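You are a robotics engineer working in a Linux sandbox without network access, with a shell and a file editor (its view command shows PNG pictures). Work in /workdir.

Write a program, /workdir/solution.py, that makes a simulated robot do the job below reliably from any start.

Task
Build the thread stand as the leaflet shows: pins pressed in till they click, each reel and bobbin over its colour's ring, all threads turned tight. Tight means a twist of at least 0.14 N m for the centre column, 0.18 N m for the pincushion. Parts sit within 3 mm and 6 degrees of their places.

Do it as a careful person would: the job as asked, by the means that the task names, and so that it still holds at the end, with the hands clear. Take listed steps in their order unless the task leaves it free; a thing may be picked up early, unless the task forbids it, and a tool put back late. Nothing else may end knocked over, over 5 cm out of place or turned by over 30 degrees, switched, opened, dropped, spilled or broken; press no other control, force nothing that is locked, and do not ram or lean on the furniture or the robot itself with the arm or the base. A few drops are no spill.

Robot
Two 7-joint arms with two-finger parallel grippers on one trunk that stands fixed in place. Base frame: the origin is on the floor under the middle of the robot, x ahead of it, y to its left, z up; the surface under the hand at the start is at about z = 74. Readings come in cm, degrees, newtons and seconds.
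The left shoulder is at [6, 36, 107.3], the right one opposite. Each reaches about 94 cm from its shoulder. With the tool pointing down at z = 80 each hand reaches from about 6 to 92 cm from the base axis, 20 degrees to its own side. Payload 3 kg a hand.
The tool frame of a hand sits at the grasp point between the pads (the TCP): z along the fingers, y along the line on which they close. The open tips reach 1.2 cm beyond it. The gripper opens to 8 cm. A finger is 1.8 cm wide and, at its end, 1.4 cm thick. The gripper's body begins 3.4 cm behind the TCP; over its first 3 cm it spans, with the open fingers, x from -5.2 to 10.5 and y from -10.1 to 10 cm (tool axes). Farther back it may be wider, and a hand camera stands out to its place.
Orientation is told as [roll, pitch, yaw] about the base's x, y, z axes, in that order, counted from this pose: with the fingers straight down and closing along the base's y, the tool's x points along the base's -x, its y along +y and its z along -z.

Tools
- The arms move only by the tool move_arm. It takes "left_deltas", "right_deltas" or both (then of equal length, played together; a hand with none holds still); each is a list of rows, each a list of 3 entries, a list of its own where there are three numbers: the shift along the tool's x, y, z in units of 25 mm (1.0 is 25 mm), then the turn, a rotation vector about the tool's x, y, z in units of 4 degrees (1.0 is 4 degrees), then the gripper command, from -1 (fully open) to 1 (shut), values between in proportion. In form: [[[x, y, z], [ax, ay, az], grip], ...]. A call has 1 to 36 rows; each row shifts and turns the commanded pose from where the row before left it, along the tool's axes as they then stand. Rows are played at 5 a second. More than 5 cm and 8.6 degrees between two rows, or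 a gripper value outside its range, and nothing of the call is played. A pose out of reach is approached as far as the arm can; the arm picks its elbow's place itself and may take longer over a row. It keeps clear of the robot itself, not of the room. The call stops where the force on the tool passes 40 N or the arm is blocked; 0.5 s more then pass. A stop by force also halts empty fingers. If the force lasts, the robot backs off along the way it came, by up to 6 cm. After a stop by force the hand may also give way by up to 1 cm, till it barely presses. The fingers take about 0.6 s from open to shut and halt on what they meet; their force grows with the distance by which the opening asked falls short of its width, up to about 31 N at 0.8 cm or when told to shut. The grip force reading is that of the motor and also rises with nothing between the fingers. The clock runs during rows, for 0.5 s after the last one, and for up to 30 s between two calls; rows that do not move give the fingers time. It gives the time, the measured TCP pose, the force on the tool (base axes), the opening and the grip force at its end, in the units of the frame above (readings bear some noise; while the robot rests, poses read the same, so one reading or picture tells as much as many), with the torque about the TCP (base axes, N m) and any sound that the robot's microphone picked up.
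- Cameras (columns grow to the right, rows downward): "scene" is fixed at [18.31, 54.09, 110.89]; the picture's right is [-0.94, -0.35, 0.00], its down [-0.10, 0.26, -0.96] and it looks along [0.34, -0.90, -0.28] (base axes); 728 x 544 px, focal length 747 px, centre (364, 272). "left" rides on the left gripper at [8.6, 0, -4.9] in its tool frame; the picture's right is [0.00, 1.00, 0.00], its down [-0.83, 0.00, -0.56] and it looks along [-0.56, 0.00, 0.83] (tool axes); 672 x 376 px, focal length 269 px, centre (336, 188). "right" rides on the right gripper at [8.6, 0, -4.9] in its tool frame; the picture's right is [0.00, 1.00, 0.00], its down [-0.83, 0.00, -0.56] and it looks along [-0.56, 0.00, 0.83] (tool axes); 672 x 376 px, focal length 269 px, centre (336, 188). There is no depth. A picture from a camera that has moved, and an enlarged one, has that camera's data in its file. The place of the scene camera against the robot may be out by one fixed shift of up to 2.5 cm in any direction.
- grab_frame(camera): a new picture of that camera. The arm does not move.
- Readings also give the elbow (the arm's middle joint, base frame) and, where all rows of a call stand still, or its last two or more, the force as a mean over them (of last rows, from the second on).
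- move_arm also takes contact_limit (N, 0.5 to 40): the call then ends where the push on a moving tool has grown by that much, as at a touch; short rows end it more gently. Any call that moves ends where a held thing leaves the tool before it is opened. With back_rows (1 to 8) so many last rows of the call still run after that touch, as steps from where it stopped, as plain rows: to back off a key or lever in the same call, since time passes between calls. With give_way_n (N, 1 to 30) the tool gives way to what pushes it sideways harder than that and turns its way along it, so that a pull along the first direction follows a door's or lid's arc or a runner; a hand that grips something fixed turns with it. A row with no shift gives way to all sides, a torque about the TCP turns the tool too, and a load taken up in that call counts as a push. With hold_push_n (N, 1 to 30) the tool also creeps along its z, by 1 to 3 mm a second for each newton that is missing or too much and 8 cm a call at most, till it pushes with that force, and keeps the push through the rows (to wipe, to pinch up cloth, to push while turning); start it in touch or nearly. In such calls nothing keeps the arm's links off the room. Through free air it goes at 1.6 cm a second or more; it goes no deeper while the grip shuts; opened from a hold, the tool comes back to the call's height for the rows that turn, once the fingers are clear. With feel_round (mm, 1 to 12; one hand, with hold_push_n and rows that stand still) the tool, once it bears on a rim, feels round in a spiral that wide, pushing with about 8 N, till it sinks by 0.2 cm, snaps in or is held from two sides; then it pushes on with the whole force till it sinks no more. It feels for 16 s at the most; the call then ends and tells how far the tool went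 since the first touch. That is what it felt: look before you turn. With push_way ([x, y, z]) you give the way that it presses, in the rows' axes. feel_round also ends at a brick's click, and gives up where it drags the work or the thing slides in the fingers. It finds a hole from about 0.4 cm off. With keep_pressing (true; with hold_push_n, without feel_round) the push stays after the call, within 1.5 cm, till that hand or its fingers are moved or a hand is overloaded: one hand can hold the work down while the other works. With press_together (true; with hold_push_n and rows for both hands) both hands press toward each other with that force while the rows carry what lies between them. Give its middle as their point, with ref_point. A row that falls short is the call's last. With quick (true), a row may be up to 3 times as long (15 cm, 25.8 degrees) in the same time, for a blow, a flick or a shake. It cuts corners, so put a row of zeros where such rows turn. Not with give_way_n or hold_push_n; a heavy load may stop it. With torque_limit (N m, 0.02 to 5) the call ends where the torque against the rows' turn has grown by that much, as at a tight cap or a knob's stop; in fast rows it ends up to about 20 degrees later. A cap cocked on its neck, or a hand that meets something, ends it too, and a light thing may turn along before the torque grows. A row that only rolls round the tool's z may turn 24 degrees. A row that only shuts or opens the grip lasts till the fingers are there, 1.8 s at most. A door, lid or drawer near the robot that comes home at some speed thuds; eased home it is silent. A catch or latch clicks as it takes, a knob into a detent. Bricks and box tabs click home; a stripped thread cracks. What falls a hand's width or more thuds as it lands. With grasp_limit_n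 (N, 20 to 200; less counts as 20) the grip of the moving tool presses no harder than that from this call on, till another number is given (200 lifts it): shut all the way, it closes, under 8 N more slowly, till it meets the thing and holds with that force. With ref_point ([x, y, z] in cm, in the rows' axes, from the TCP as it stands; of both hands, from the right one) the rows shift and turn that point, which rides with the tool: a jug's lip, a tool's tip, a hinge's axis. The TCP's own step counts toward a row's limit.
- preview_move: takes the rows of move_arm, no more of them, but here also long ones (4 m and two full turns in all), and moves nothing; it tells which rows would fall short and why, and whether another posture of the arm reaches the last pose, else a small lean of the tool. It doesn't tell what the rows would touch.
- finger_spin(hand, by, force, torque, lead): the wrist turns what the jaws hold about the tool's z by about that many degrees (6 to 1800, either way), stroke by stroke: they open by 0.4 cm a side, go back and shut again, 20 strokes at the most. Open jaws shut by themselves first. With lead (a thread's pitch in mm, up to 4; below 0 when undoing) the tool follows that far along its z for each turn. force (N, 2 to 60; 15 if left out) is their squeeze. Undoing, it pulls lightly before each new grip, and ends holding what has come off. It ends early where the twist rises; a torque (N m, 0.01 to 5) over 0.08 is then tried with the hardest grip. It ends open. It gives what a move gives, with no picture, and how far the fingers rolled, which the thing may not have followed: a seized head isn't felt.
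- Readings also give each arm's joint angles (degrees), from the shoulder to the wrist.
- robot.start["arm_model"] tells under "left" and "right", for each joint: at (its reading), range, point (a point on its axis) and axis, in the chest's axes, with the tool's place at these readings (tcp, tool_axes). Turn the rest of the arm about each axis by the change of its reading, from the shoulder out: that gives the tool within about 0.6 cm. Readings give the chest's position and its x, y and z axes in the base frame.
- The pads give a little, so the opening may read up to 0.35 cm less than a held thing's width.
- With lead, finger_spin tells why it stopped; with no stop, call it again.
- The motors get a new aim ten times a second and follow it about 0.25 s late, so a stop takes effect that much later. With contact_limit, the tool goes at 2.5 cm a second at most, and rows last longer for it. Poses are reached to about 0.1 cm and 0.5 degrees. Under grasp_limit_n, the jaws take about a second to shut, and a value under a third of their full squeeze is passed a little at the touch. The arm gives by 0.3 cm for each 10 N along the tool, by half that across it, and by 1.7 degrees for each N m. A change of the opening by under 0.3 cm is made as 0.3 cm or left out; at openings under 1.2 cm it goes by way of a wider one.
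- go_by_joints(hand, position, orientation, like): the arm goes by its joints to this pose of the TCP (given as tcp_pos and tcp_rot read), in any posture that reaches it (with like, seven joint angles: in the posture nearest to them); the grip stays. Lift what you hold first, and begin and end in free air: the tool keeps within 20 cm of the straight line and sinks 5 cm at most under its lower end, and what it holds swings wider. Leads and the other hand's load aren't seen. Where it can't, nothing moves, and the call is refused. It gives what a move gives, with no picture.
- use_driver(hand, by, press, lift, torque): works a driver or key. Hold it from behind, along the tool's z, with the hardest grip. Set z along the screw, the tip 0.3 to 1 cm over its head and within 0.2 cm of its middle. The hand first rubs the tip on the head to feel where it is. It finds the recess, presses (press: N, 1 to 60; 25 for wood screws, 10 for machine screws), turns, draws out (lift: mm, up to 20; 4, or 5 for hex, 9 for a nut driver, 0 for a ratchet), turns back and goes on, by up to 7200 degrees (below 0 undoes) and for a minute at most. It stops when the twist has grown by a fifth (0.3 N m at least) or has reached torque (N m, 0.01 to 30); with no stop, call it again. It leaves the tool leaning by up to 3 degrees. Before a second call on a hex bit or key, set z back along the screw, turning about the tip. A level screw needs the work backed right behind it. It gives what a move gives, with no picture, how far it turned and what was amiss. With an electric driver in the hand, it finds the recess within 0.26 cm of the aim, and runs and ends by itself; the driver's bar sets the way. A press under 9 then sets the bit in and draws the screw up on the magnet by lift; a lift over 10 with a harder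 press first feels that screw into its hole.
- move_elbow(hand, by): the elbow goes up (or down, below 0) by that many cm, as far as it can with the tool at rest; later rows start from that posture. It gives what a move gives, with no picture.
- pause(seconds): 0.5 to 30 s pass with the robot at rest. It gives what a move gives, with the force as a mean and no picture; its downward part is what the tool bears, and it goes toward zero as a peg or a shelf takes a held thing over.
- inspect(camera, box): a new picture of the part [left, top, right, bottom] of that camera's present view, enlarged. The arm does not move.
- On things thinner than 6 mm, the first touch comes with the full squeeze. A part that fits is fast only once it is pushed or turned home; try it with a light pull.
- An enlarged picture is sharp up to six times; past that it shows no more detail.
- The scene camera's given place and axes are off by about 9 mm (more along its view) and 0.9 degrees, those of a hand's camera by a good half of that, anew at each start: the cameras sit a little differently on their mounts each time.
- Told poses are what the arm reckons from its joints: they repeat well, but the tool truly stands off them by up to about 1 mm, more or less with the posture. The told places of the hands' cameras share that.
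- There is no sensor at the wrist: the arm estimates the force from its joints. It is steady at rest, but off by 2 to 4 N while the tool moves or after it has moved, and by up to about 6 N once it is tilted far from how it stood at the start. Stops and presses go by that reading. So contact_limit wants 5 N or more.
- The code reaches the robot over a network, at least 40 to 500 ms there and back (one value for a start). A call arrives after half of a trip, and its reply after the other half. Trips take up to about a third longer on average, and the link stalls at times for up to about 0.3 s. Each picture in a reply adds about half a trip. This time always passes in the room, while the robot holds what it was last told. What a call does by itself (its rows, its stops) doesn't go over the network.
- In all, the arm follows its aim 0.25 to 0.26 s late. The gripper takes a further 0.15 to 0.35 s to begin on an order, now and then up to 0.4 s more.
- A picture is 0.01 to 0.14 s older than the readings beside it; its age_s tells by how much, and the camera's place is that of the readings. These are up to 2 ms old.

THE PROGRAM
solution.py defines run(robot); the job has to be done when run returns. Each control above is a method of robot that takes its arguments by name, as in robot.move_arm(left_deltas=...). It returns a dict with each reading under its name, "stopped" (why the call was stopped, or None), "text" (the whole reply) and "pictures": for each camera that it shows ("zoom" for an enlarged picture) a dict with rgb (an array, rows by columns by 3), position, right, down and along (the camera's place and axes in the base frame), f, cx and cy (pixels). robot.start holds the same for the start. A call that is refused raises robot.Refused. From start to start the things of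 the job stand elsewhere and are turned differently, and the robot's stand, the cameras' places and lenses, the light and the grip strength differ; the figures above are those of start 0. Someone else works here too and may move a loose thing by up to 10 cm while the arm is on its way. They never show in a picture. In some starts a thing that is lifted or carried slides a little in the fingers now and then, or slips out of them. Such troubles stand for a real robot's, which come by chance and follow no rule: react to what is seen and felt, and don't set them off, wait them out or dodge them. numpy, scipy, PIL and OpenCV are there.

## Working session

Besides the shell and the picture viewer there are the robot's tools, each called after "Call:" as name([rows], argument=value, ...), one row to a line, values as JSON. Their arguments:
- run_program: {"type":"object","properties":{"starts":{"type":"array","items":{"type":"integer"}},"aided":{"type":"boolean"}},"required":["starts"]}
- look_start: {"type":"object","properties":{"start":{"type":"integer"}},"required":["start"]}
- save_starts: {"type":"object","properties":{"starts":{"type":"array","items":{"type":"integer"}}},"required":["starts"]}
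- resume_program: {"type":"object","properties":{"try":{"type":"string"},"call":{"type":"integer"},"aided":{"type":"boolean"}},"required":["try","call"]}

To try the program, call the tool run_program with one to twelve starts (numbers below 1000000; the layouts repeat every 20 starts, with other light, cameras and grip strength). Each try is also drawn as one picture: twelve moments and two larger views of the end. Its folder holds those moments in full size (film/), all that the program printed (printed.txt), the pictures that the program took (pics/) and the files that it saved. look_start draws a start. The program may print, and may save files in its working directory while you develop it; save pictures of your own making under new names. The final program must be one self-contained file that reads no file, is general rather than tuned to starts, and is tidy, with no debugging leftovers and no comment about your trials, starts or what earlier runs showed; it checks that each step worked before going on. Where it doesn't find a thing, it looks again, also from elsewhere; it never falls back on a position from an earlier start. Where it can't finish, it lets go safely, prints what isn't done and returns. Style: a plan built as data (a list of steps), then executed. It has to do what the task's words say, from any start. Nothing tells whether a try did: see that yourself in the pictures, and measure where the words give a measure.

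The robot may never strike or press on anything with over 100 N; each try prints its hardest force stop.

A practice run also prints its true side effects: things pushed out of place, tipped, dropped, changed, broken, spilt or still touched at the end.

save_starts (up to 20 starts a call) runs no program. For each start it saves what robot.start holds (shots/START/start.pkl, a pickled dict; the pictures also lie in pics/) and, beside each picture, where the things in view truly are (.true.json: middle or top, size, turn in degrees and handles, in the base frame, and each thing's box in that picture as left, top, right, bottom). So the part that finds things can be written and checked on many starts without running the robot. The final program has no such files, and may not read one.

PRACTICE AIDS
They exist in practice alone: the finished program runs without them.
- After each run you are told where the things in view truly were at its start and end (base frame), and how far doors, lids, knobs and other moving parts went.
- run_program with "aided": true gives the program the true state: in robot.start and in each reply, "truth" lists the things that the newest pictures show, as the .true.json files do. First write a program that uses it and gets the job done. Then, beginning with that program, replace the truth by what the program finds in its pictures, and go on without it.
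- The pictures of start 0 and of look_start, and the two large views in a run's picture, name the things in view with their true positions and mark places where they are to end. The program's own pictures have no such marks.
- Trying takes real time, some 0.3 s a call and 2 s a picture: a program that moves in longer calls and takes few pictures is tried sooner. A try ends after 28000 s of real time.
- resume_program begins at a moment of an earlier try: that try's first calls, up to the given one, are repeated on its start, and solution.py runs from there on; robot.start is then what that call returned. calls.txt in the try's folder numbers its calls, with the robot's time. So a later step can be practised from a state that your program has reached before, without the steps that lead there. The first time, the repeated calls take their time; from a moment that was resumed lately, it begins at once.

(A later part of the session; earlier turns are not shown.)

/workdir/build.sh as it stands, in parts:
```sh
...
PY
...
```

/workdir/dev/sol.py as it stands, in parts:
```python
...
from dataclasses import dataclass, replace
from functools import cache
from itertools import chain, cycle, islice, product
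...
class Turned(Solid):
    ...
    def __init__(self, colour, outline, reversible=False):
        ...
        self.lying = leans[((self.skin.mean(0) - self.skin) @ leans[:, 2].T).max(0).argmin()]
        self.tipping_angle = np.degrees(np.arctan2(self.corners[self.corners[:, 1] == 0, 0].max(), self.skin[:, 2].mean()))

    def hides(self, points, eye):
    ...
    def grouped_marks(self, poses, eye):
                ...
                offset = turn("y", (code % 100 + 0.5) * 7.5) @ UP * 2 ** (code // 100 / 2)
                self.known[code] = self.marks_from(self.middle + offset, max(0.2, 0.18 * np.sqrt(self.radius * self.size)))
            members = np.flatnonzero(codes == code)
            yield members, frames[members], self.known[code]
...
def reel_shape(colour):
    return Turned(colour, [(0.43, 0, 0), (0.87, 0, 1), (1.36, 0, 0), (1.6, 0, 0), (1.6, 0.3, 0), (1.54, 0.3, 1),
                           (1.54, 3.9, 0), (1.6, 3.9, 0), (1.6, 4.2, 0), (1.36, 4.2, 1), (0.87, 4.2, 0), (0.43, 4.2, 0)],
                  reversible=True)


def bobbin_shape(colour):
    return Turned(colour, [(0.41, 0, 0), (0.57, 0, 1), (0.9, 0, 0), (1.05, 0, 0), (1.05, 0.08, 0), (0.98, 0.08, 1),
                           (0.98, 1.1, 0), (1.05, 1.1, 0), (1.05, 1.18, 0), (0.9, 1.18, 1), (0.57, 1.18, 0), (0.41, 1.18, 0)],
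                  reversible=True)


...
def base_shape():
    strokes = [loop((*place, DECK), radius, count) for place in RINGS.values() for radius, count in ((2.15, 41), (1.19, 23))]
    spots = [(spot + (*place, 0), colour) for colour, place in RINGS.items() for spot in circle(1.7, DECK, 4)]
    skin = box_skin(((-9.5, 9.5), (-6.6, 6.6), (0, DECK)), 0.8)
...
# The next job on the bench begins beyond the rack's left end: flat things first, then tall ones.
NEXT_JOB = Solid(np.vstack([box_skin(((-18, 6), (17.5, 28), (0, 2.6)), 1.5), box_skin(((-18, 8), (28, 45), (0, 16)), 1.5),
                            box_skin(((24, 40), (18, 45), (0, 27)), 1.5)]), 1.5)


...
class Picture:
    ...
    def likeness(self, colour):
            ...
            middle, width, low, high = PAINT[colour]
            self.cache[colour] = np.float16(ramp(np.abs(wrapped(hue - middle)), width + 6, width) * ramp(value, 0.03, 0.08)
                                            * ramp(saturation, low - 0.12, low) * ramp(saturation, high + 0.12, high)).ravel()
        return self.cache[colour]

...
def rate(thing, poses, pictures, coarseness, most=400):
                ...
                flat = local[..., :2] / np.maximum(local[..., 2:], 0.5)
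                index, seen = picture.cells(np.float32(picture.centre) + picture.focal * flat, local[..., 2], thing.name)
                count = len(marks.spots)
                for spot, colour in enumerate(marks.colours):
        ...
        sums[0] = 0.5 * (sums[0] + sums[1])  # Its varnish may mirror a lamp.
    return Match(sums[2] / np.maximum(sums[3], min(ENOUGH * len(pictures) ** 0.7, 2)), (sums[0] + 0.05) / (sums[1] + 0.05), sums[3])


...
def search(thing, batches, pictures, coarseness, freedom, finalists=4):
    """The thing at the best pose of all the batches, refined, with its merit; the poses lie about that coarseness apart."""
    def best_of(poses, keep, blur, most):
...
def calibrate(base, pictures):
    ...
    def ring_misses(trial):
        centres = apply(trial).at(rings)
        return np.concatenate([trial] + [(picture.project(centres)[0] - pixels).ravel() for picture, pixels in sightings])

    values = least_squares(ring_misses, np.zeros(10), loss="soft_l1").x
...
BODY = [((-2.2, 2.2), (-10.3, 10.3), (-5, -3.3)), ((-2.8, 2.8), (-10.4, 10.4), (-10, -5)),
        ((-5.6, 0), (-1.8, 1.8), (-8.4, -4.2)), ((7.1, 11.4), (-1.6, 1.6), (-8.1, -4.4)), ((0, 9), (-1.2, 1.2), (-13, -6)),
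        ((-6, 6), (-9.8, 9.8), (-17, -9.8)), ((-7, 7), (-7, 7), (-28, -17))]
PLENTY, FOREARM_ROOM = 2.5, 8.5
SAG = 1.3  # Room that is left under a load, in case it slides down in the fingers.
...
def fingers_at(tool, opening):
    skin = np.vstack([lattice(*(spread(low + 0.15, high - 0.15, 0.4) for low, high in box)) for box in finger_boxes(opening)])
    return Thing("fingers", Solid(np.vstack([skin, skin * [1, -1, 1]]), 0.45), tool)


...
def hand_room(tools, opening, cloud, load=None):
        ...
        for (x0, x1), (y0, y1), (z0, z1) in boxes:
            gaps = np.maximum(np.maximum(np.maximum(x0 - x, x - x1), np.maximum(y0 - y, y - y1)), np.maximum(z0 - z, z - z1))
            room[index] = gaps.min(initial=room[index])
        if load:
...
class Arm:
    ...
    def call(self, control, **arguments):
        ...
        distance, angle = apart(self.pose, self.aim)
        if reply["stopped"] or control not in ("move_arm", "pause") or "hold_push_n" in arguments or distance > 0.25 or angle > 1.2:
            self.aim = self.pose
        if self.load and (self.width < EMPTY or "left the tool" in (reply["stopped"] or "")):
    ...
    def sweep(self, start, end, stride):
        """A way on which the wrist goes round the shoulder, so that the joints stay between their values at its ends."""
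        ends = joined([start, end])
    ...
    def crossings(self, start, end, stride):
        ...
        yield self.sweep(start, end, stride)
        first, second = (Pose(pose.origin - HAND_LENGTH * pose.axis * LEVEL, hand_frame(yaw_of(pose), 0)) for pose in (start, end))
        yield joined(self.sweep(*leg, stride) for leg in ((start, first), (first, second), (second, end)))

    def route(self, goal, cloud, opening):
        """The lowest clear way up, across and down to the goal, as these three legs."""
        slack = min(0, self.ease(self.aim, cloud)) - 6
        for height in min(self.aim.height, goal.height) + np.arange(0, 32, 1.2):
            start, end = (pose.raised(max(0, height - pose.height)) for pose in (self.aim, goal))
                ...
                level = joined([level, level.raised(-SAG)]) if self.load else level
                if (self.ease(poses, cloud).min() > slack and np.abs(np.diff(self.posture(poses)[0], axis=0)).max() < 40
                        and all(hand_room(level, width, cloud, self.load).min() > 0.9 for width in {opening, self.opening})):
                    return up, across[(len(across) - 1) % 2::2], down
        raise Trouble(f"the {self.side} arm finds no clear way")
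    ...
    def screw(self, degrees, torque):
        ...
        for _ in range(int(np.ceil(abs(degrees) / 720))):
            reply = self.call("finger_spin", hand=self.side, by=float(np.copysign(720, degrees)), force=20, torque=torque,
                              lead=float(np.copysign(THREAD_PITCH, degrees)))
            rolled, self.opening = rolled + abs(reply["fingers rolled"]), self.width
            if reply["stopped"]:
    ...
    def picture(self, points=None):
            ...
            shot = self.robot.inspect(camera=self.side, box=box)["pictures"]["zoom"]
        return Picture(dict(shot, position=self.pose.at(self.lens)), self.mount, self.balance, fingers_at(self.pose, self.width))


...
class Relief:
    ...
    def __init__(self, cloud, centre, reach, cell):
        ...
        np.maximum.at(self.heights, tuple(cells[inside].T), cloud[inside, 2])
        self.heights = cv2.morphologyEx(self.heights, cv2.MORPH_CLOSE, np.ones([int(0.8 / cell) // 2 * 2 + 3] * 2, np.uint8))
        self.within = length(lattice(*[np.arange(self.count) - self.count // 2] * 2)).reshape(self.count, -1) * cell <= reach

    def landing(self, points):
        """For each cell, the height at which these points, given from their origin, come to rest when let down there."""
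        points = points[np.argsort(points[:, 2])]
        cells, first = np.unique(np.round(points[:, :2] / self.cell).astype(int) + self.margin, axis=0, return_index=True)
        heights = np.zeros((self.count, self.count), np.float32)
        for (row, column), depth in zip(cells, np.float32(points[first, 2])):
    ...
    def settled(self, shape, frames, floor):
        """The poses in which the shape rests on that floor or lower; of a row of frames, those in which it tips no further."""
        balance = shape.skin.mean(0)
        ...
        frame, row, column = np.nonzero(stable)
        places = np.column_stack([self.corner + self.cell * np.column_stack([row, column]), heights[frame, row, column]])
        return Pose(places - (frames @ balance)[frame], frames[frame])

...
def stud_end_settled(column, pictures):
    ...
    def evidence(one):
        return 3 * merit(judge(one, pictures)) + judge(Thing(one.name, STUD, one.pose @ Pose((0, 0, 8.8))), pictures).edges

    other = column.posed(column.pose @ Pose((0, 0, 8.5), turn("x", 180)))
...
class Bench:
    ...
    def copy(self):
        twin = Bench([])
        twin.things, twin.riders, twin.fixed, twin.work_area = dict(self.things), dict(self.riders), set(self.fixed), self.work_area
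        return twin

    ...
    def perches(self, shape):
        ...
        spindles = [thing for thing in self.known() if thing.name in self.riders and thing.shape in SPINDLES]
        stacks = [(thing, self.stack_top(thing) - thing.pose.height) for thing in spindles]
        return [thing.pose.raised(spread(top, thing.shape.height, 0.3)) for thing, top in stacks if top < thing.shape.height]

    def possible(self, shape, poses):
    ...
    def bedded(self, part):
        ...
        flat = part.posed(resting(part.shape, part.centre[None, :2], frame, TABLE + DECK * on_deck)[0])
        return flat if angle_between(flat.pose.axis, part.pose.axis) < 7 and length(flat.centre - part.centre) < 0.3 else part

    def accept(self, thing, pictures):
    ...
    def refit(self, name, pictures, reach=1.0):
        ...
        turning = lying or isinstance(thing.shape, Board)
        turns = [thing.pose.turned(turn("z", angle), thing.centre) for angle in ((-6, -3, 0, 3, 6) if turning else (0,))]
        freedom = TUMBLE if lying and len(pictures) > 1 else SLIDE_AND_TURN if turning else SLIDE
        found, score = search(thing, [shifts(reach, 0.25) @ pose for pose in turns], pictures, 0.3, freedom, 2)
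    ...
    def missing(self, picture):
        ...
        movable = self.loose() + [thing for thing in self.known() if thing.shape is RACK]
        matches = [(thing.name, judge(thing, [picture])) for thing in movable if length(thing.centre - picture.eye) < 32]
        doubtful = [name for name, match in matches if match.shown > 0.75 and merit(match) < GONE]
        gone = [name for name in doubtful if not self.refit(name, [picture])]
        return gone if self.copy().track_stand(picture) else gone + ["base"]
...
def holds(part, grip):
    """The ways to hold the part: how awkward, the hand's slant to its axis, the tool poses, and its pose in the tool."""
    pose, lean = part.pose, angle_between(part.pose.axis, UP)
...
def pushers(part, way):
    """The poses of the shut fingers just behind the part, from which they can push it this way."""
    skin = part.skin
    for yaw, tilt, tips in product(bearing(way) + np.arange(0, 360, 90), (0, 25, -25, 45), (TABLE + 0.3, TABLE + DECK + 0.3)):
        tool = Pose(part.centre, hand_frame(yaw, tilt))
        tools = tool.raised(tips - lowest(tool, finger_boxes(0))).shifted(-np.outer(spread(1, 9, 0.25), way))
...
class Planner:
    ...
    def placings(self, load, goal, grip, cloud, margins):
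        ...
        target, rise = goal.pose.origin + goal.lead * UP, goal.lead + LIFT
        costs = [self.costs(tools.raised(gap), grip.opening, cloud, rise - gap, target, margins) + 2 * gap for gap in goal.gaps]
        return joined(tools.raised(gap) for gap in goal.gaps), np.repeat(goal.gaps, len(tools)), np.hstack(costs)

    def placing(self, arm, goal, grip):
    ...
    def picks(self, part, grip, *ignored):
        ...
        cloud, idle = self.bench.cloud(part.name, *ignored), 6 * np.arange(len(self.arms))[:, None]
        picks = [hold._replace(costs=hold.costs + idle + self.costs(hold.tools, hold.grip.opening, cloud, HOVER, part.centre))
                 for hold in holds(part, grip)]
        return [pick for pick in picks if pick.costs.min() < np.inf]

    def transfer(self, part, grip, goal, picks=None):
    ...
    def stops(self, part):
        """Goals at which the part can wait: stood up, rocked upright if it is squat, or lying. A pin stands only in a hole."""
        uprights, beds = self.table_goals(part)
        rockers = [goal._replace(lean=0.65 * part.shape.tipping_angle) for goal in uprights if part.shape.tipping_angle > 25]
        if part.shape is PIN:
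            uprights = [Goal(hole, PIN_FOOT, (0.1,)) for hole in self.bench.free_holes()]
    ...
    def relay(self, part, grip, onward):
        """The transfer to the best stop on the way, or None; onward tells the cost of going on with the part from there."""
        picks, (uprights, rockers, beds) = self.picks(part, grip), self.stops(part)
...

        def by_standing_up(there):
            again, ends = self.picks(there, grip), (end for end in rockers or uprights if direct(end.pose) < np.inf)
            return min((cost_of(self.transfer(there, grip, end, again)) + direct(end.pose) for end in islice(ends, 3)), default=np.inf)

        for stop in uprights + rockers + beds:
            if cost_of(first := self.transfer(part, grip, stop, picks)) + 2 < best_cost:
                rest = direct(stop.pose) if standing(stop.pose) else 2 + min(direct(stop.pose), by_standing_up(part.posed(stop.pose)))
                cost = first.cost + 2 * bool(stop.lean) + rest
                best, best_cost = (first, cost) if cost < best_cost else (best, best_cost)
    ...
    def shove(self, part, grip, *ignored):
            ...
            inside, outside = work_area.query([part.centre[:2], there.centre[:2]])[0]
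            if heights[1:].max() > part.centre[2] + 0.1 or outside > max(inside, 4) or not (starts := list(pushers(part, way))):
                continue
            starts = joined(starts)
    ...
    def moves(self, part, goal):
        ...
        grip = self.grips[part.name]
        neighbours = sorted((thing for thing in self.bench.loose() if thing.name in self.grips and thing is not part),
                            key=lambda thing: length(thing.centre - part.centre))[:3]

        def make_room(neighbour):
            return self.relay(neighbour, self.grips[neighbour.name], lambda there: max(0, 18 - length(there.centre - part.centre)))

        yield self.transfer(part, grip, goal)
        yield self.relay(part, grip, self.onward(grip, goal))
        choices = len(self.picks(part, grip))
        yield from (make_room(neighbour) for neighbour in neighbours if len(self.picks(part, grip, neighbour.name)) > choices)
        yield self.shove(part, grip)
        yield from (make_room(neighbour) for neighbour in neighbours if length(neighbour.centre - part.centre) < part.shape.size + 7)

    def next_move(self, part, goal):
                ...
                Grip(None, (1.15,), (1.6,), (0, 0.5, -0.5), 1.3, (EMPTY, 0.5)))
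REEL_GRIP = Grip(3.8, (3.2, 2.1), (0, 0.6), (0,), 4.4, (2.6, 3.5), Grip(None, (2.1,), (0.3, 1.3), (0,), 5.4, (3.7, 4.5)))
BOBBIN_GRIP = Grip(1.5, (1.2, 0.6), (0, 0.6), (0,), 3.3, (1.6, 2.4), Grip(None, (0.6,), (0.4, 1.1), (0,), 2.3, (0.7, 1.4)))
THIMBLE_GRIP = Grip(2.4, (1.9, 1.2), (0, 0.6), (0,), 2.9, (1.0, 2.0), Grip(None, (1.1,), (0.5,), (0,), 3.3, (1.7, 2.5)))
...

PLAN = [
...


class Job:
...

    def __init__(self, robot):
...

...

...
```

```bash
cd /workdir && cp dev/sol.py old/sol_before_reflow.py && cat > dev/e.py <<'E'
from ed import sub
# ---- shapes
sub('S','''        self.tipping_angle = np.degrees(np.arctan2(self.corners[self.corners[:, 1] == 0, 0].max(), self.skin[:, 2].mean()))
''','''        foot_radius = self.corners[self.corners[:, 1] == 0, 0].max()
        self.tipping_angle = np.degrees(np.arctan2(foot_radius, self.skin[:, 2].mean()))
''')
sub('S','''                self.known[code] = self.marks_from(self.middle + offset, max(0.2, 0.18 * np.sqrt(self.radius * self.size)))
''','''                spacing = max(0.2, 0.18 * np.sqrt(self.radius * self.size))
                self.known[code] = self.marks_from(self.middle + offset, spacing)
''')
sub('S','''    return Turned(colour, [(0.43, 0, 0), (0.87, 0, 1), (1.36, 0, 0), (1.6, 0, 0), (1.6, 0.3, 0), (1.54, 0.3, 1),
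                           (1.54, 3.9, 0), (1.6, 3.9, 0), (1.6, 4.2, 0), (1.36, 4.2, 1), (0.87, 4.2, 0), (0.43, 4.2, 0)],
                  reversible=True)
''','''    outline = [(0.43, 0, 0), (0.87, 0, 1), (1.36, 0, 0), (1.6, 0, 0), (1.6, 0.3, 0), (1.54, 0.3, 1),
               (1.54, 3.9, 0), (1.6, 3.9, 0), (1.6, 4.2, 0), (1.36, 4.2, 1), (0.87, 4.2, 0), (0.43, 4.2, 0)]
    return Turned(colour, outline, reversible=True)
''')
sub('S','''    return Turned(colour, [(0.41, 0, 0), (0.57, 0, 1), (0.9, 0, 0), (1.05, 0, 0), (1.05, 0.08, 0), (0.98, 0.08, 1),
                           (0.98, 1.1, 0), (1.05, 1.1, 0), (1.05, 1.18, 0), (0.9, 1.18, 1), (0.57, 1.18, 0), (0.41, 1.18, 0)],
                  reversible=True)
''','''    outline = [(0.41, 0, 0), (0.57, 0, 1), (0.9, 0, 0), (1.05, 0, 0), (1.05, 0.08, 0), (0.98, 0.08, 1),
               (0.98, 1.1, 0), (1.05, 1.1, 0), (1.05, 1.18, 0), (0.9, 1.18, 1), (0.57, 1.18, 0), (0.41, 1.18, 0)]
    return Turned(colour, outline, reversible=True)
''')
sub('S','''    strokes = [loop((*place, DECK), radius, count) for place in RINGS.values() for radius, count in ((2.15, 41), (1.19, 23))]
''','''    strokes = [loop((*place, DECK), *edge) for place in RINGS.values() for edge in ((2.15, 41), (1.19, 23))]
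''')
sub('S','''NEXT_JOB = Solid(np.vstack([box_skin(((-18, 6), (17.5, 28), (0, 2.6)), 1.5), box_skin(((-18, 8), (28, 45), (0, 16)), 1.5),
                            box_skin(((24, 40), (18, 45), (0, 27)), 1.5)]), 1.5)
''','''KEEP_OUT = [((-18, 6), (17.5, 28), (0, 2.6)), ((-18, 8), (28, 45), (0, 16)), ((24, 40), (18, 45), (0, 27))]
NEXT_JOB = Solid(np.vstack([box_skin(box, 1.5) for box in KEEP_OUT]), 1.5)
''')
# ---- vision
sub('V','''            self.cache[colour] = np.float16(ramp(np.abs(wrapped(hue - middle)), width + 6, width) * ramp(value, 0.03, 0.08)
                                            * ramp(saturation, low - 0.12, low) * ramp(saturation, high + 0.12, high)).ravel()
''','''            alike = (ramp(np.abs(wrapped(hue - middle)), width + 6, width) * ramp(value, 0.03, 0.08)
                     * ramp(saturation, low - 0.12, low) * ramp(saturation, high + 0.12, high))
            self.cache[colour] = np.float16(alike).ravel()
''')
sub('V','''                index, seen = picture.cells(np.float32(picture.centre) + picture.focal * flat, local[..., 2], thing.name)
''','''                pixels = np.float32(picture.centre) + picture.focal * flat
                index, seen = picture.cells(pixels, local[..., 2], thing.name)
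''')
sub('V','''    return Match(sums[2] / np.maximum(sums[3], min(ENOUGH * len(pictures) ** 0.7, 2)), (sums[0] + 0.05) / (sums[1] + 0.05), sums[3])
''','''    painted, spotted, agreeing, shown = sums
    enough = min(ENOUGH * len(pictures) ** 0.7, 2)
    return Match(agreeing / np.maximum(shown, enough), (painted + 0.05) / (spotted + 0.05), shown)
''')
sub('V','''"""The thing at the best pose of all the batches, refined, with its merit; the poses lie about that coarseness apart."""''',
 '''"""The thing at the best pose of all the batches, refined, with its merit; the poses lie a coarseness apart."""''')
sub('V','''        return np.concatenate([trial] + [(picture.project(centres)[0] - pixels).ravel() for picture, pixels in sightings])
''','''        misses = [picture.project(centres)[0] - pixels for picture, pixels in sightings]
        return np.append(trial, misses)
''')
# ---- arm
sub('A','''        ((-5.6, 0), (-1.8, 1.8), (-8.4, -4.2)), ((7.1, 11.4), (-1.6, 1.6), (-8.1, -4.4)), ((0, 9), (-1.2, 1.2), (-13, -6)),
        ((-6, 6), (-9.8, 9.8), (-17, -9.8)), ((-7, 7), (-7, 7), (-28, -17))]
''','''        ((-5.6, 0), (-1.8, 1.8), (-8.4, -4.2)), ((7.1, 11.4), (-1.6, 1.6), (-8.1, -4.4)),
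        ((0, 9), (-1.2, 1.2), (-13, -6)), ((-6, 6), (-9.8, 9.8), (-17, -9.8)), ((-7, 7), (-7, 7), (-28, -17))]
''')
sub('A','''    skin = np.vstack([lattice(*(spread(low + 0.15, high - 0.15, 0.4) for low, high in box)) for box in finger_boxes(opening)])
''','''    skin = np.vstack([lattice(*(spread(low + 0.15, high - 0.15, 0.4) for low, high in box))
                      for box in finger_boxes(opening)])
''')
sub('A','''            gaps = np.maximum(np.maximum(np.maximum(x0 - x, x - x1), np.maximum(y0 - y, y - y1)), np.maximum(z0 - z, z - z1))
''','''            gaps = reduce(np.maximum, (x0 - x, x - x1, y0 - y, y - y1, z0 - z, z - z1))
''')
sub('S','from functools import cache','from functools import cache, reduce')
sub('A','''        if reply["stopped"] or control not in ("move_arm", "pause") or "hold_push_n" in arguments or distance > 0.25 or angle > 1.2:
''','''        by_rows = control == "move_arm" and "hold_push_n" not in arguments
        if reply["stopped"] or not by_rows or distance > 0.25 or angle > 1.2:
''')
sub('A','''"""A way on which the wrist goes round the shoulder, so that the joints stay between their values at its ends."""''',
 '''"""A way on which the wrist goes round the shoulder, so that the joints stay between their end values."""''')
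sub('A','''        first, second = (Pose(pose.origin - HAND_LENGTH * pose.axis * LEVEL, hand_frame(yaw_of(pose), 0)) for pose in (start, end))
''','''        first, second = (Pose(pose.origin - HAND_LENGTH * pose.axis * LEVEL, hand_frame(yaw_of(pose), 0))
                         for pose in (start, end))
''')
sub('A','''        slack = min(0, self.ease(self.aim, cloud)) - 6
''','''        slack, widths = min(0, self.ease(self.aim, cloud)) - 6, {opening, self.opening}
''')
sub('A','''                if (self.ease(poses, cloud).min() > slack and np.abs(np.diff(self.posture(poses)[0], axis=0)).max() < 40
                        and all(hand_room(level, width, cloud, self.load).min() > 0.9 for width in {opening, self.opening})):
''','''                if (self.ease(poses, cloud).min() > slack and np.abs(np.diff(self.posture(poses)[0], axis=0)).max() < 40
                        and all(hand_room(level, width, cloud, self.load).min() > 0.9 for width in widths)):
''')
sub('A','''            reply = self.call("finger_spin", hand=self.side, by=float(np.copysign(720, degrees)), force=20, torque=torque,
                              lead=float(np.copysign(THREAD_PITCH, degrees)))
''','''            reply = self.call("finger_spin", hand=self.side, by=float(np.copysign(720, degrees)), force=20,
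                              torque=torque, lead=float(np.copysign(THREAD_PITCH, degrees)))
''')
sub('A','''        return Picture(dict(shot, position=self.pose.at(self.lens)), self.mount, self.balance, fingers_at(self.pose, self.width))
''','''        shot = dict(shot, position=self.pose.at(self.lens))
        return Picture(shot, self.mount, self.balance, fingers_at(self.pose, self.width))
''')
# ---- bench
sub('B','''        self.heights = cv2.morphologyEx(self.heights, cv2.MORPH_CLOSE, np.ones([int(0.8 / cell) // 2 * 2 + 3] * 2, np.uint8))
        self.within = length(lattice(*[np.arange(self.count) - self.count // 2] * 2)).reshape(self.count, -1) * cell <= reach
''','''        patch, steps = np.ones([int(0.8 / cell) // 2 * 2 + 3] * 2, np.uint8), np.arange(self.count) - self.count // 2
        self.heights = cv2.morphologyEx(self.heights, cv2.MORPH_CLOSE, patch)
        self.within = np.hypot(steps[:, None], steps) * cell <= reach
''')
sub('B','''"""For each cell, the height at which these points, given from their origin, come to rest when let down there."""''',
 '''"""For each cell, the height of these points' origin when they are let down there till they rest."""''')
sub('B','''        cells, first = np.unique(np.round(points[:, :2] / self.cell).astype(int) + self.margin, axis=0, return_index=True)
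''','''        cells = np.round(points[:, :2] / self.cell).astype(int) + self.margin
        cells, first = np.unique(cells, axis=0, return_index=True)
''')
sub('B','''"""The poses in which the shape rests on that floor or lower; of a row of frames, those in which it tips no further."""''',
 '''"""The poses in which the shape rests on that floor or lower, and tips no further along the row of frames."""''')
sub('B','''        places = np.column_stack([self.corner + self.cell * np.column_stack([row, column]), heights[frame, row, column]])
''','''        places = self.corner + self.cell * np.column_stack([row, column])
        places = np.column_stack([places, heights[frame, row, column]])
''')
sub('B','''        return 3 * merit(judge(one, pictures)) + judge(Thing(one.name, STUD, one.pose @ Pose((0, 0, 8.8))), pictures).edges
''','''        stud = Thing(one.name, STUD, one.pose @ Pose((0, 0, COLUMN.height - STUD.height)))
        return 3 * merit(judge(one, pictures)) + judge(stud, pictures).edges
''')
sub('B','''        twin.things, twin.riders, twin.fixed, twin.work_area = dict(self.things), dict(self.riders), set(self.fixed), self.work_area
''','''        twin.things, twin.riders, twin.fixed = dict(self.things), dict(self.riders), set(self.fixed)
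        twin.work_area = self.work_area
''')
sub('B','''        stacks = [(thing, self.stack_top(thing) - thing.pose.height) for thing in spindles]
        return [thing.pose.raised(spread(top, thing.shape.height, 0.3)) for thing, top in stacks if top < thing.shape.height]
''','''        spans = [(thing.pose, self.stack_top(thing) - thing.pose.height, thing.shape.height) for thing in spindles]
        return [pose.raised(spread(low, high, 0.3)) for pose, low, high in spans if low < high]
''')
sub('B','''        return flat if angle_between(flat.pose.axis, part.pose.axis) < 7 and length(flat.centre - part.centre) < 0.3 else part
''','''        alike = angle_between(flat.pose.axis, part.pose.axis) < 7 and length(flat.centre - part.centre) < 0.3
        return flat if alike else part
''')
sub('B','''        turns = [thing.pose.turned(turn("z", angle), thing.centre) for angle in ((-6, -3, 0, 3, 6) if turning else (0,))]
''','''        angles = (-6, -3, 0, 3, 6) if turning else (0,)
        turns = [thing.pose.turned(turn("z", angle), thing.centre) for angle in angles]
''')
sub('B','''        matches = [(thing.name, judge(thing, [picture])) for thing in movable if length(thing.centre - picture.eye) < 32]
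        doubtful = [name for name, match in matches if match.shown > 0.75 and merit(match) < GONE]
''','''        matches = {thing.name: judge(thing, [picture]) for thing in movable if length(thing.centre - picture.eye) < 32}
        doubtful = [name for name, match in matches.items() if match.shown > 0.75 and merit(match) < GONE]
''')
# ---- planner
sub('P','''"""The ways to hold the part: how awkward, the hand's slant to its axis, the tool poses, and its pose in the tool."""''',
 '''"""The ways to hold the part: how awkward, the hand's slant to its axis, the tool poses, its pose in the tool."""''')
sub('P','''    skin = part.skin
    for yaw, tilt, tips in product(bearing(way) + np.arange(0, 360, 90), (0, 25, -25, 45), (TABLE + 0.3, TABLE + DECK + 0.3)):
''','''    skin, yaws = part.skin, bearing(way) + np.arange(0, 360, 90)
    for yaw, tilt, tips in product(yaws, (0, 25, -25, 45), (TABLE + 0.3, TABLE + DECK + 0.3)):
''')
sub('P','''        costs = [self.costs(tools.raised(gap), grip.opening, cloud, rise - gap, target, margins) + 2 * gap for gap in goal.gaps]
''','''        costs = [self.costs(tools.raised(gap), grip.opening, cloud, rise - gap, target, margins) + 2 * gap
                 for gap in goal.gaps]
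''')
sub('P','''        picks = [hold._replace(costs=hold.costs + idle + self.costs(hold.tools, hold.grip.opening, cloud, HOVER, part.centre))
                 for hold in holds(part, grip)]
        return [pick for pick in picks if pick.costs.min() < np.inf]
''','''        picks = []
        for hold in holds(part, grip):
            costs = hold.costs + idle + self.costs(hold.tools, hold.grip.opening, cloud, HOVER, part.centre)
            if costs.min() < np.inf:
                picks.append(hold._replace(costs=costs))
        return picks
''')
sub('P','''        """Goals at which the part can wait: stood up, rocked upright if it is squat, or lying. A pin stands only in a hole."""
        uprights, beds = self.table_goals(part)
        rockers = [goal._replace(lean=0.65 * part.shape.tipping_angle) for goal in uprights if part.shape.tipping_angle > 25]
''','''        """Goals where the part can wait: stood up (a pin in a hole), rocked upright if it is squat, or lying."""
        (uprights, beds), tipping_angle = self.table_goals(part), part.shape.tipping_angle
        rockers = [goal._replace(lean=0.65 * tipping_angle) for goal in uprights if tipping_angle > 25]
''')
sub('P','''"""The transfer to the best stop on the way, or None; onward tells the cost of going on with the part from there."""''',
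 '''"""The transfer to the best stop on the way, or None; onward tells the cost of going on from there."""''')
sub('P','''        def by_standing_up(there):
            again, ends = self.picks(there, grip), (end for end in rockers or uprights if direct(end.pose) < np.inf)
            return min((cost_of(self.transfer(there, grip, end, again)) + direct(end.pose) for end in islice(ends, 3)), default=np.inf)

        for stop in uprights + rockers + beds:
            if cost_of(first := self.transfer(part, grip, stop, picks)) + 2 < best_cost:
                rest = direct(stop.pose) if standing(stop.pose) else 2 + min(direct(stop.pose), by_standing_up(part.posed(stop.pose)))
''','''        def from_lying(there):
            again, ends = self.picks(there, grip), (end for end in rockers or uprights if direct(end.pose) < np.inf)
            detours = [cost_of(self.transfer(there, grip, end, again)) + direct(end.pose) for end in islice(ends, 3)]
            return 2 + min([direct(there.pose)] + detours)

        for stop in uprights + rockers + beds:
            if cost_of(first := self.transfer(part, grip, stop, picks)) + 2 < best_cost:
                rest = direct(stop.pose) if standing(stop.pose) else from_lying(part.posed(stop.pose))
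''')
sub('P','''            if heights[1:].max() > part.centre[2] + 0.1 or outside > max(inside, 4) or not (starts := list(pushers(part, way))):
''','''            barred = heights[1:].max() > part.centre[2] + 0.1 or outside > max(inside, 4)
            if barred or not (starts := list(pushers(part, way))):
''')
sub('P','''        neighbours = sorted((thing for thing in self.bench.loose() if thing.name in self.grips and thing is not part),
                            key=lambda thing: length(thing.centre - part.centre))[:3]

        def make_room(neighbour):
            return self.relay(neighbour, self.grips[neighbour.name], lambda there: max(0, 18 - length(there.centre - part.centre)))

        yield self.transfer(part, grip, goal)
        yield self.relay(part, grip, self.onward(grip, goal))
        choices = len(self.picks(part, grip))
        yield from (make_room(neighbour) for neighbour in neighbours if len(self.picks(part, grip, neighbour.name)) > choices)
        yield self.shove(part, grip)
        yield from (make_room(neighbour) for neighbour in neighbours if length(neighbour.centre - part.centre) < part.shape.size + 7)
''','''        others = [thing for thing in self.bench.loose() if thing.name in self.grips and thing is not part]

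        def distance(other):
            return length(other.centre - part.centre)

        def make_room(other):
            return self.relay(other, self.grips[other.name], lambda there: max(0, 18 - distance(there)))

        yield self.transfer(part, grip, goal)
        yield self.relay(part, grip, self.onward(grip, goal))
        choices, neighbours = len(self.picks(part, grip)), sorted(others, key=distance)[:3]
        yield from (make_room(other) for other in neighbours if len(self.picks(part, grip, other.name)) > choices)
        yield self.shove(part, grip)
        yield from (make_room(other) for other in neighbours if distance(other) < part.shape.size + 7)
''')
# ---- job
sub('J','''REEL_GRIP = Grip(3.8, (3.2, 2.1), (0, 0.6), (0,), 4.4, (2.6, 3.5), Grip(None, (2.1,), (0.3, 1.3), (0,), 5.4, (3.7, 4.5)))
BOBBIN_GRIP = Grip(1.5, (1.2, 0.6), (0, 0.6), (0,), 3.3, (1.6, 2.4), Grip(None, (0.6,), (0.4, 1.1), (0,), 2.3, (0.7, 1.4)))
THIMBLE_GRIP = Grip(2.4, (1.9, 1.2), (0, 0.6), (0,), 2.9, (1.0, 2.0), Grip(None, (1.1,), (0.5,), (0,), 3.3, (1.7, 2.5)))
''','''REEL_GRIP = Grip(3.8, (3.2, 2.1), (0, 0.6), (0,), 4.4, (2.6, 3.5),
                 Grip(None, (2.1,), (0.3, 1.3), (0,), 5.4, (3.7, 4.5)))
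BOBBIN_GRIP = Grip(1.5, (1.2, 0.6), (0, 0.6), (0,), 3.3, (1.6, 2.4),
                   Grip(None, (0.6,), (0.4, 1.1), (0,), 2.3, (0.7, 1.4)))
THIMBLE_GRIP = Grip(2.4, (1.9, 1.2), (0, 0.6), (0,), 2.9, (1.0, 2.0),
                    Grip(None, (1.1,), (0.5,), (0,), 3.3, (1.7, 2.5)))
''')
sub('J','''    *[Step(f"pin for the {colour} ring", PIN, PIN_GRIP, place, DECK - PIN_FOOT, DECK, "click") for colour, place in RINGS.items()],
    *[Step(f"{colour} reel", reel_shape(colour), REEL_GRIP, place, 2.5, PIN_TIP, "rest") for colour, place in RINGS.items()],
    *[Step(f"{colour} bobbin", bobbin_shape(colour), BOBBIN_GRIP, place, 6.7, PIN_TIP, "rest") for colour, place in RINGS.items()],
''','''    *[Step(f"pin for the {colour} ring", PIN, PIN_GRIP, ring, DECK - PIN_FOOT, DECK, "click")
      for colour, ring in RINGS.items()],
    *[Step(f"{colour} reel", reel_shape(colour), REEL_GRIP, ring, 2.5, PIN_TIP, "rest")
      for colour, ring in RINGS.items()],
    *[Step(f"{colour} bobbin", bobbin_shape(colour), BOBBIN_GRIP, ring, 6.7, PIN_TIP, "rest")
      for colour, ring in RINGS.items()],
''')
sub('J','''HOPS = np.array(sorted(lattice(spread(-0.8, 0.8, 0.05), spread(-0.5, 0.5, 0.05), [0]), key=lambda hop: length(hop * [0.65, 1, 0])))
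''','''HOPS = np.array(sorted(lattice(spread(-0.8, 0.8, 0.05), spread(-0.5, 0.5, 0.05), [0]),
                       key=lambda hop: length(hop * [0.65, 1, 0])))
''')
sub('J','''"""Looks round a place where the hand met something, and forgets the things that are no longer where they were."""''',
 '''"""Looks round a place where the hand met something, and forgets the things that are no longer there."""''')
sub('J','''"""Lowers the load till it touches something or is that gap above its goal; tells whether it is past the mouth."""''',
 '''"""Lowers the load till it touches or is that gap above its goal; tells whether it is past the mouth."""''')
sub('J','''"""Gets the load onto its pin or into its hole, by sight and then by feel; gives the goal as it was last seen."""''',
 '''"""Gets the load onto its pin or into its hole, by sight and then by feel; gives the goal as last seen."""''')
sub('J','''        return Goal(self.bench["base"].pose @ Pose((*step.place, step.height)), step.entry - step.height, *FINISHES[step.finish])
''','''        return Goal(self.bench["base"].pose @ on_base(step), step.entry - step.height, *FINISHES[step.finish])
''')
sub('J','''later.bench.mount(earlier.part, "base", Pose((*earlier.place, earlier.height)))''','''later.bench.mount(earlier.part, "base", on_base(earlier))''')
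sub('J','''self.bench.mount(step.part, "base", Pose((*step.place, step.height)))''','''self.bench.mount(step.part, "base", on_base(step))''')
sub('J','''

class Job:
''','''

def on_base(step):
    return Pose((*step.place, step.height))


class Job:
''')
sub('J','''        on_base, mounted = bench["base"].pose.inverse() @ goal.pose, bench.over_deck(goal.pose.origin)''','''        from_base, mounted = bench["base"].pose.inverse() @ goal.pose, bench.over_deck(goal.pose.origin)''')
sub('J','''goal._replace(pose=bench["base"].pose @ on_base)''','''goal._replace(pose=bench["base"].pose @ from_base)''')
sub('J','''        return merit(judge(seen, pictures)) > (LIKELY if step.shape is PIN else SURE) and length(seen.centre - part.centre) < 0.3
''','''        least = LIKELY if step.shape is PIN else SURE
        return merit(judge(seen, pictures)) > least and length(seen.centre - part.centre) < 0.3
''')
sub('J','''"""Leaves the part on its seat; one that sticks on the way is pushed on if it is still straight in the fingers."""''',
 '''"""Leaves the part on its seat; one that sticks on the way is pushed on if it is still held straight."""''')
sub('J','''        offset = part.pose.origin - goal.pose.origin
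        if not standing(part.pose) or length(offset * LEVEL) > 0.4 or offset[2] > (0.3 if step.finish == "rest" else goal.lead):
''','''        offset, highest = part.pose.origin - goal.pose.origin, 0.3 if step.finish == "rest" else goal.lead
        if not standing(part.pose) or length(offset * LEVEL) > 0.4 or offset[2] > highest:
''')
sub('J','''        pictures = self.looks_round(bench["base"].centre + 5 * UP, REVIEW_LOOKS, np.vstack([bench[step.part].skin for step in done]))
''','''        points = np.vstack([bench[step.part].skin for step in done])
        pictures = self.looks_round(bench["base"].centre + 5 * UP, REVIEW_LOOKS, points)
''')
E
cd dev && python e.py && cd .. && ./build.sh dev && awk 'length>120 {print substr(FILENAME,5,2)":"FNR":"$0}' src/*.py; grep -n '"pause"' dev/sol.py; wc -l dev/sol.py; cat dev/t56.py | head -40
```

```text
2044 dev/sol.py
# whole job planned offline on every layout, with routes
from common import *
from t47 import R, tilt
np.set_printoptions(precision=0,suppress=True,linewidth=220)
def first_bench(run):
    RR=recs(run); n=[k for k in sorted(RR) if RR[k]['tag'].startswith('pick')][0]; return rec_bench(RR[n])
def simulate(b):
    job=Job(R); job.bench=b; pl=job.planner=Planner(b,job.arms,job.planner.grips); out=[]
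    for a in job.arms: a.aim=a.pose=a.home
    def go(a,goal,opening,tag):
        for o in job.arms:
            if o is not a and apart(o.aim,o.home)[0]>5: go(o,o.home,o.opening,'home')
        try: legs=joined(a.route(goal,b.cloud(),opening)); e=a.ease(legs,b.cloud()).min(); 
        except Trouble as t: out.append(f'!!NOROUTE {tag} {a.side[0]} {a.aim.origin}->{goal.origin}'); e=0
        if e<-2: out.append(f'({tag} e{e:.0f})')
        a.aim=a.pose=goal; a.opening=opening
    def do(t,label):
        a=t.arm; go(a,t.pick.raised(HOVER),t.grip.opening,label+' pick'); a.aim=a.pose=t.pick; a.opening=1.0
        a.load=t.part.posed(t.pick.inverse()@t.part.pose); b.forget(t.part.name)
        place,gap=pl.placing(a,t.goal,t.grip); go(a,place.raised(t.goal.lead+LIFT-gap),1.0,label+' place')
        a.load=None; a.opening=t.grip.opening; a.aim=a.pose=place.raised(3.5); b.put(t.part.posed(t.goal.pose))
        e=a.ease(t.pick,b.cloud())
        if a.side=='left' or t.cost>5.5 or label[0]=='*' or e<3: out.append(f'{label}:{a.side[0]} c{t.cost:.1f} t{tilt(t.pick):.0f} e{e:.0f}/{a.ease(place,b.cloud()):.0f} {t.part.centre[:2]}')
    for step in PLAN:
        part,later=b[step.part],Planner(b.copy(),pl.arms,pl.grips)
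        if part not in b.loose(): continue
        for e in PLAN[:PLAN.index(step)]: later.bench.mount(e.part,'base',Pose((*e.place,e.height)))
        now,lat=(least_cost(p.picks(part,step.grip)) for p in (pl,later))
        if lat>max(now+1,3) and (t:=pl.relay(part,step.grip,later.onward(step.grip,job.seat(step)))): do(t,'*out '+step.part)
    for step in PLAN:
        for k in range(6):
            goal=job.seat(step); t=pl.next_move(b[step.part],goal)
            if not t or isinstance(t,Shove): out.append(f'!!FAIL {step.part} {b[step.part].centre}'); break
            do(t,('' if t.goal is goal or step.shape is COLUMN else '*relay ')+t.part.name)
            if t.goal is goal: break
        b.mount(step.part,'base',Pose((*step.place,step.height)))
    return out
if __name__=='__main__':
    runs={}
    for d in sorted(glob.glob('/workdir/runs/02[0-5]_*/recs.pkl')): name=d.split('/')[-2]; runs[int(name.split('start')[1])%20]=name
```

```bash
cd /workdir/dev && export OMP_NUM_THREADS=1 OPENBLAS_NUM_THREADS=1 && tail -8 t56.py && (nohup python t56.py > /tmp/t56.out 2>&1 &) ; sleep 1
```

```text
            if t.goal is goal: break
        b.mount(step.part,'base',Pose((*step.place,step.height)))
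    return out
if __name__=='__main__':
    runs={}
    for d in sorted(glob.glob('/workdir/runs/02[0-5]_*/recs.pkl')): name=d.split('/')[-2]; runs[int(name.split('start')[1])%20]=name
    for lay in sorted(runs)[int(sys.argv[1])::2]:
        t0=time.time(); print(lay,' | '.join(simulate(first_bench(runs[lay]))),f'({time.time()-t0:.0f}s)',flush=True)
```

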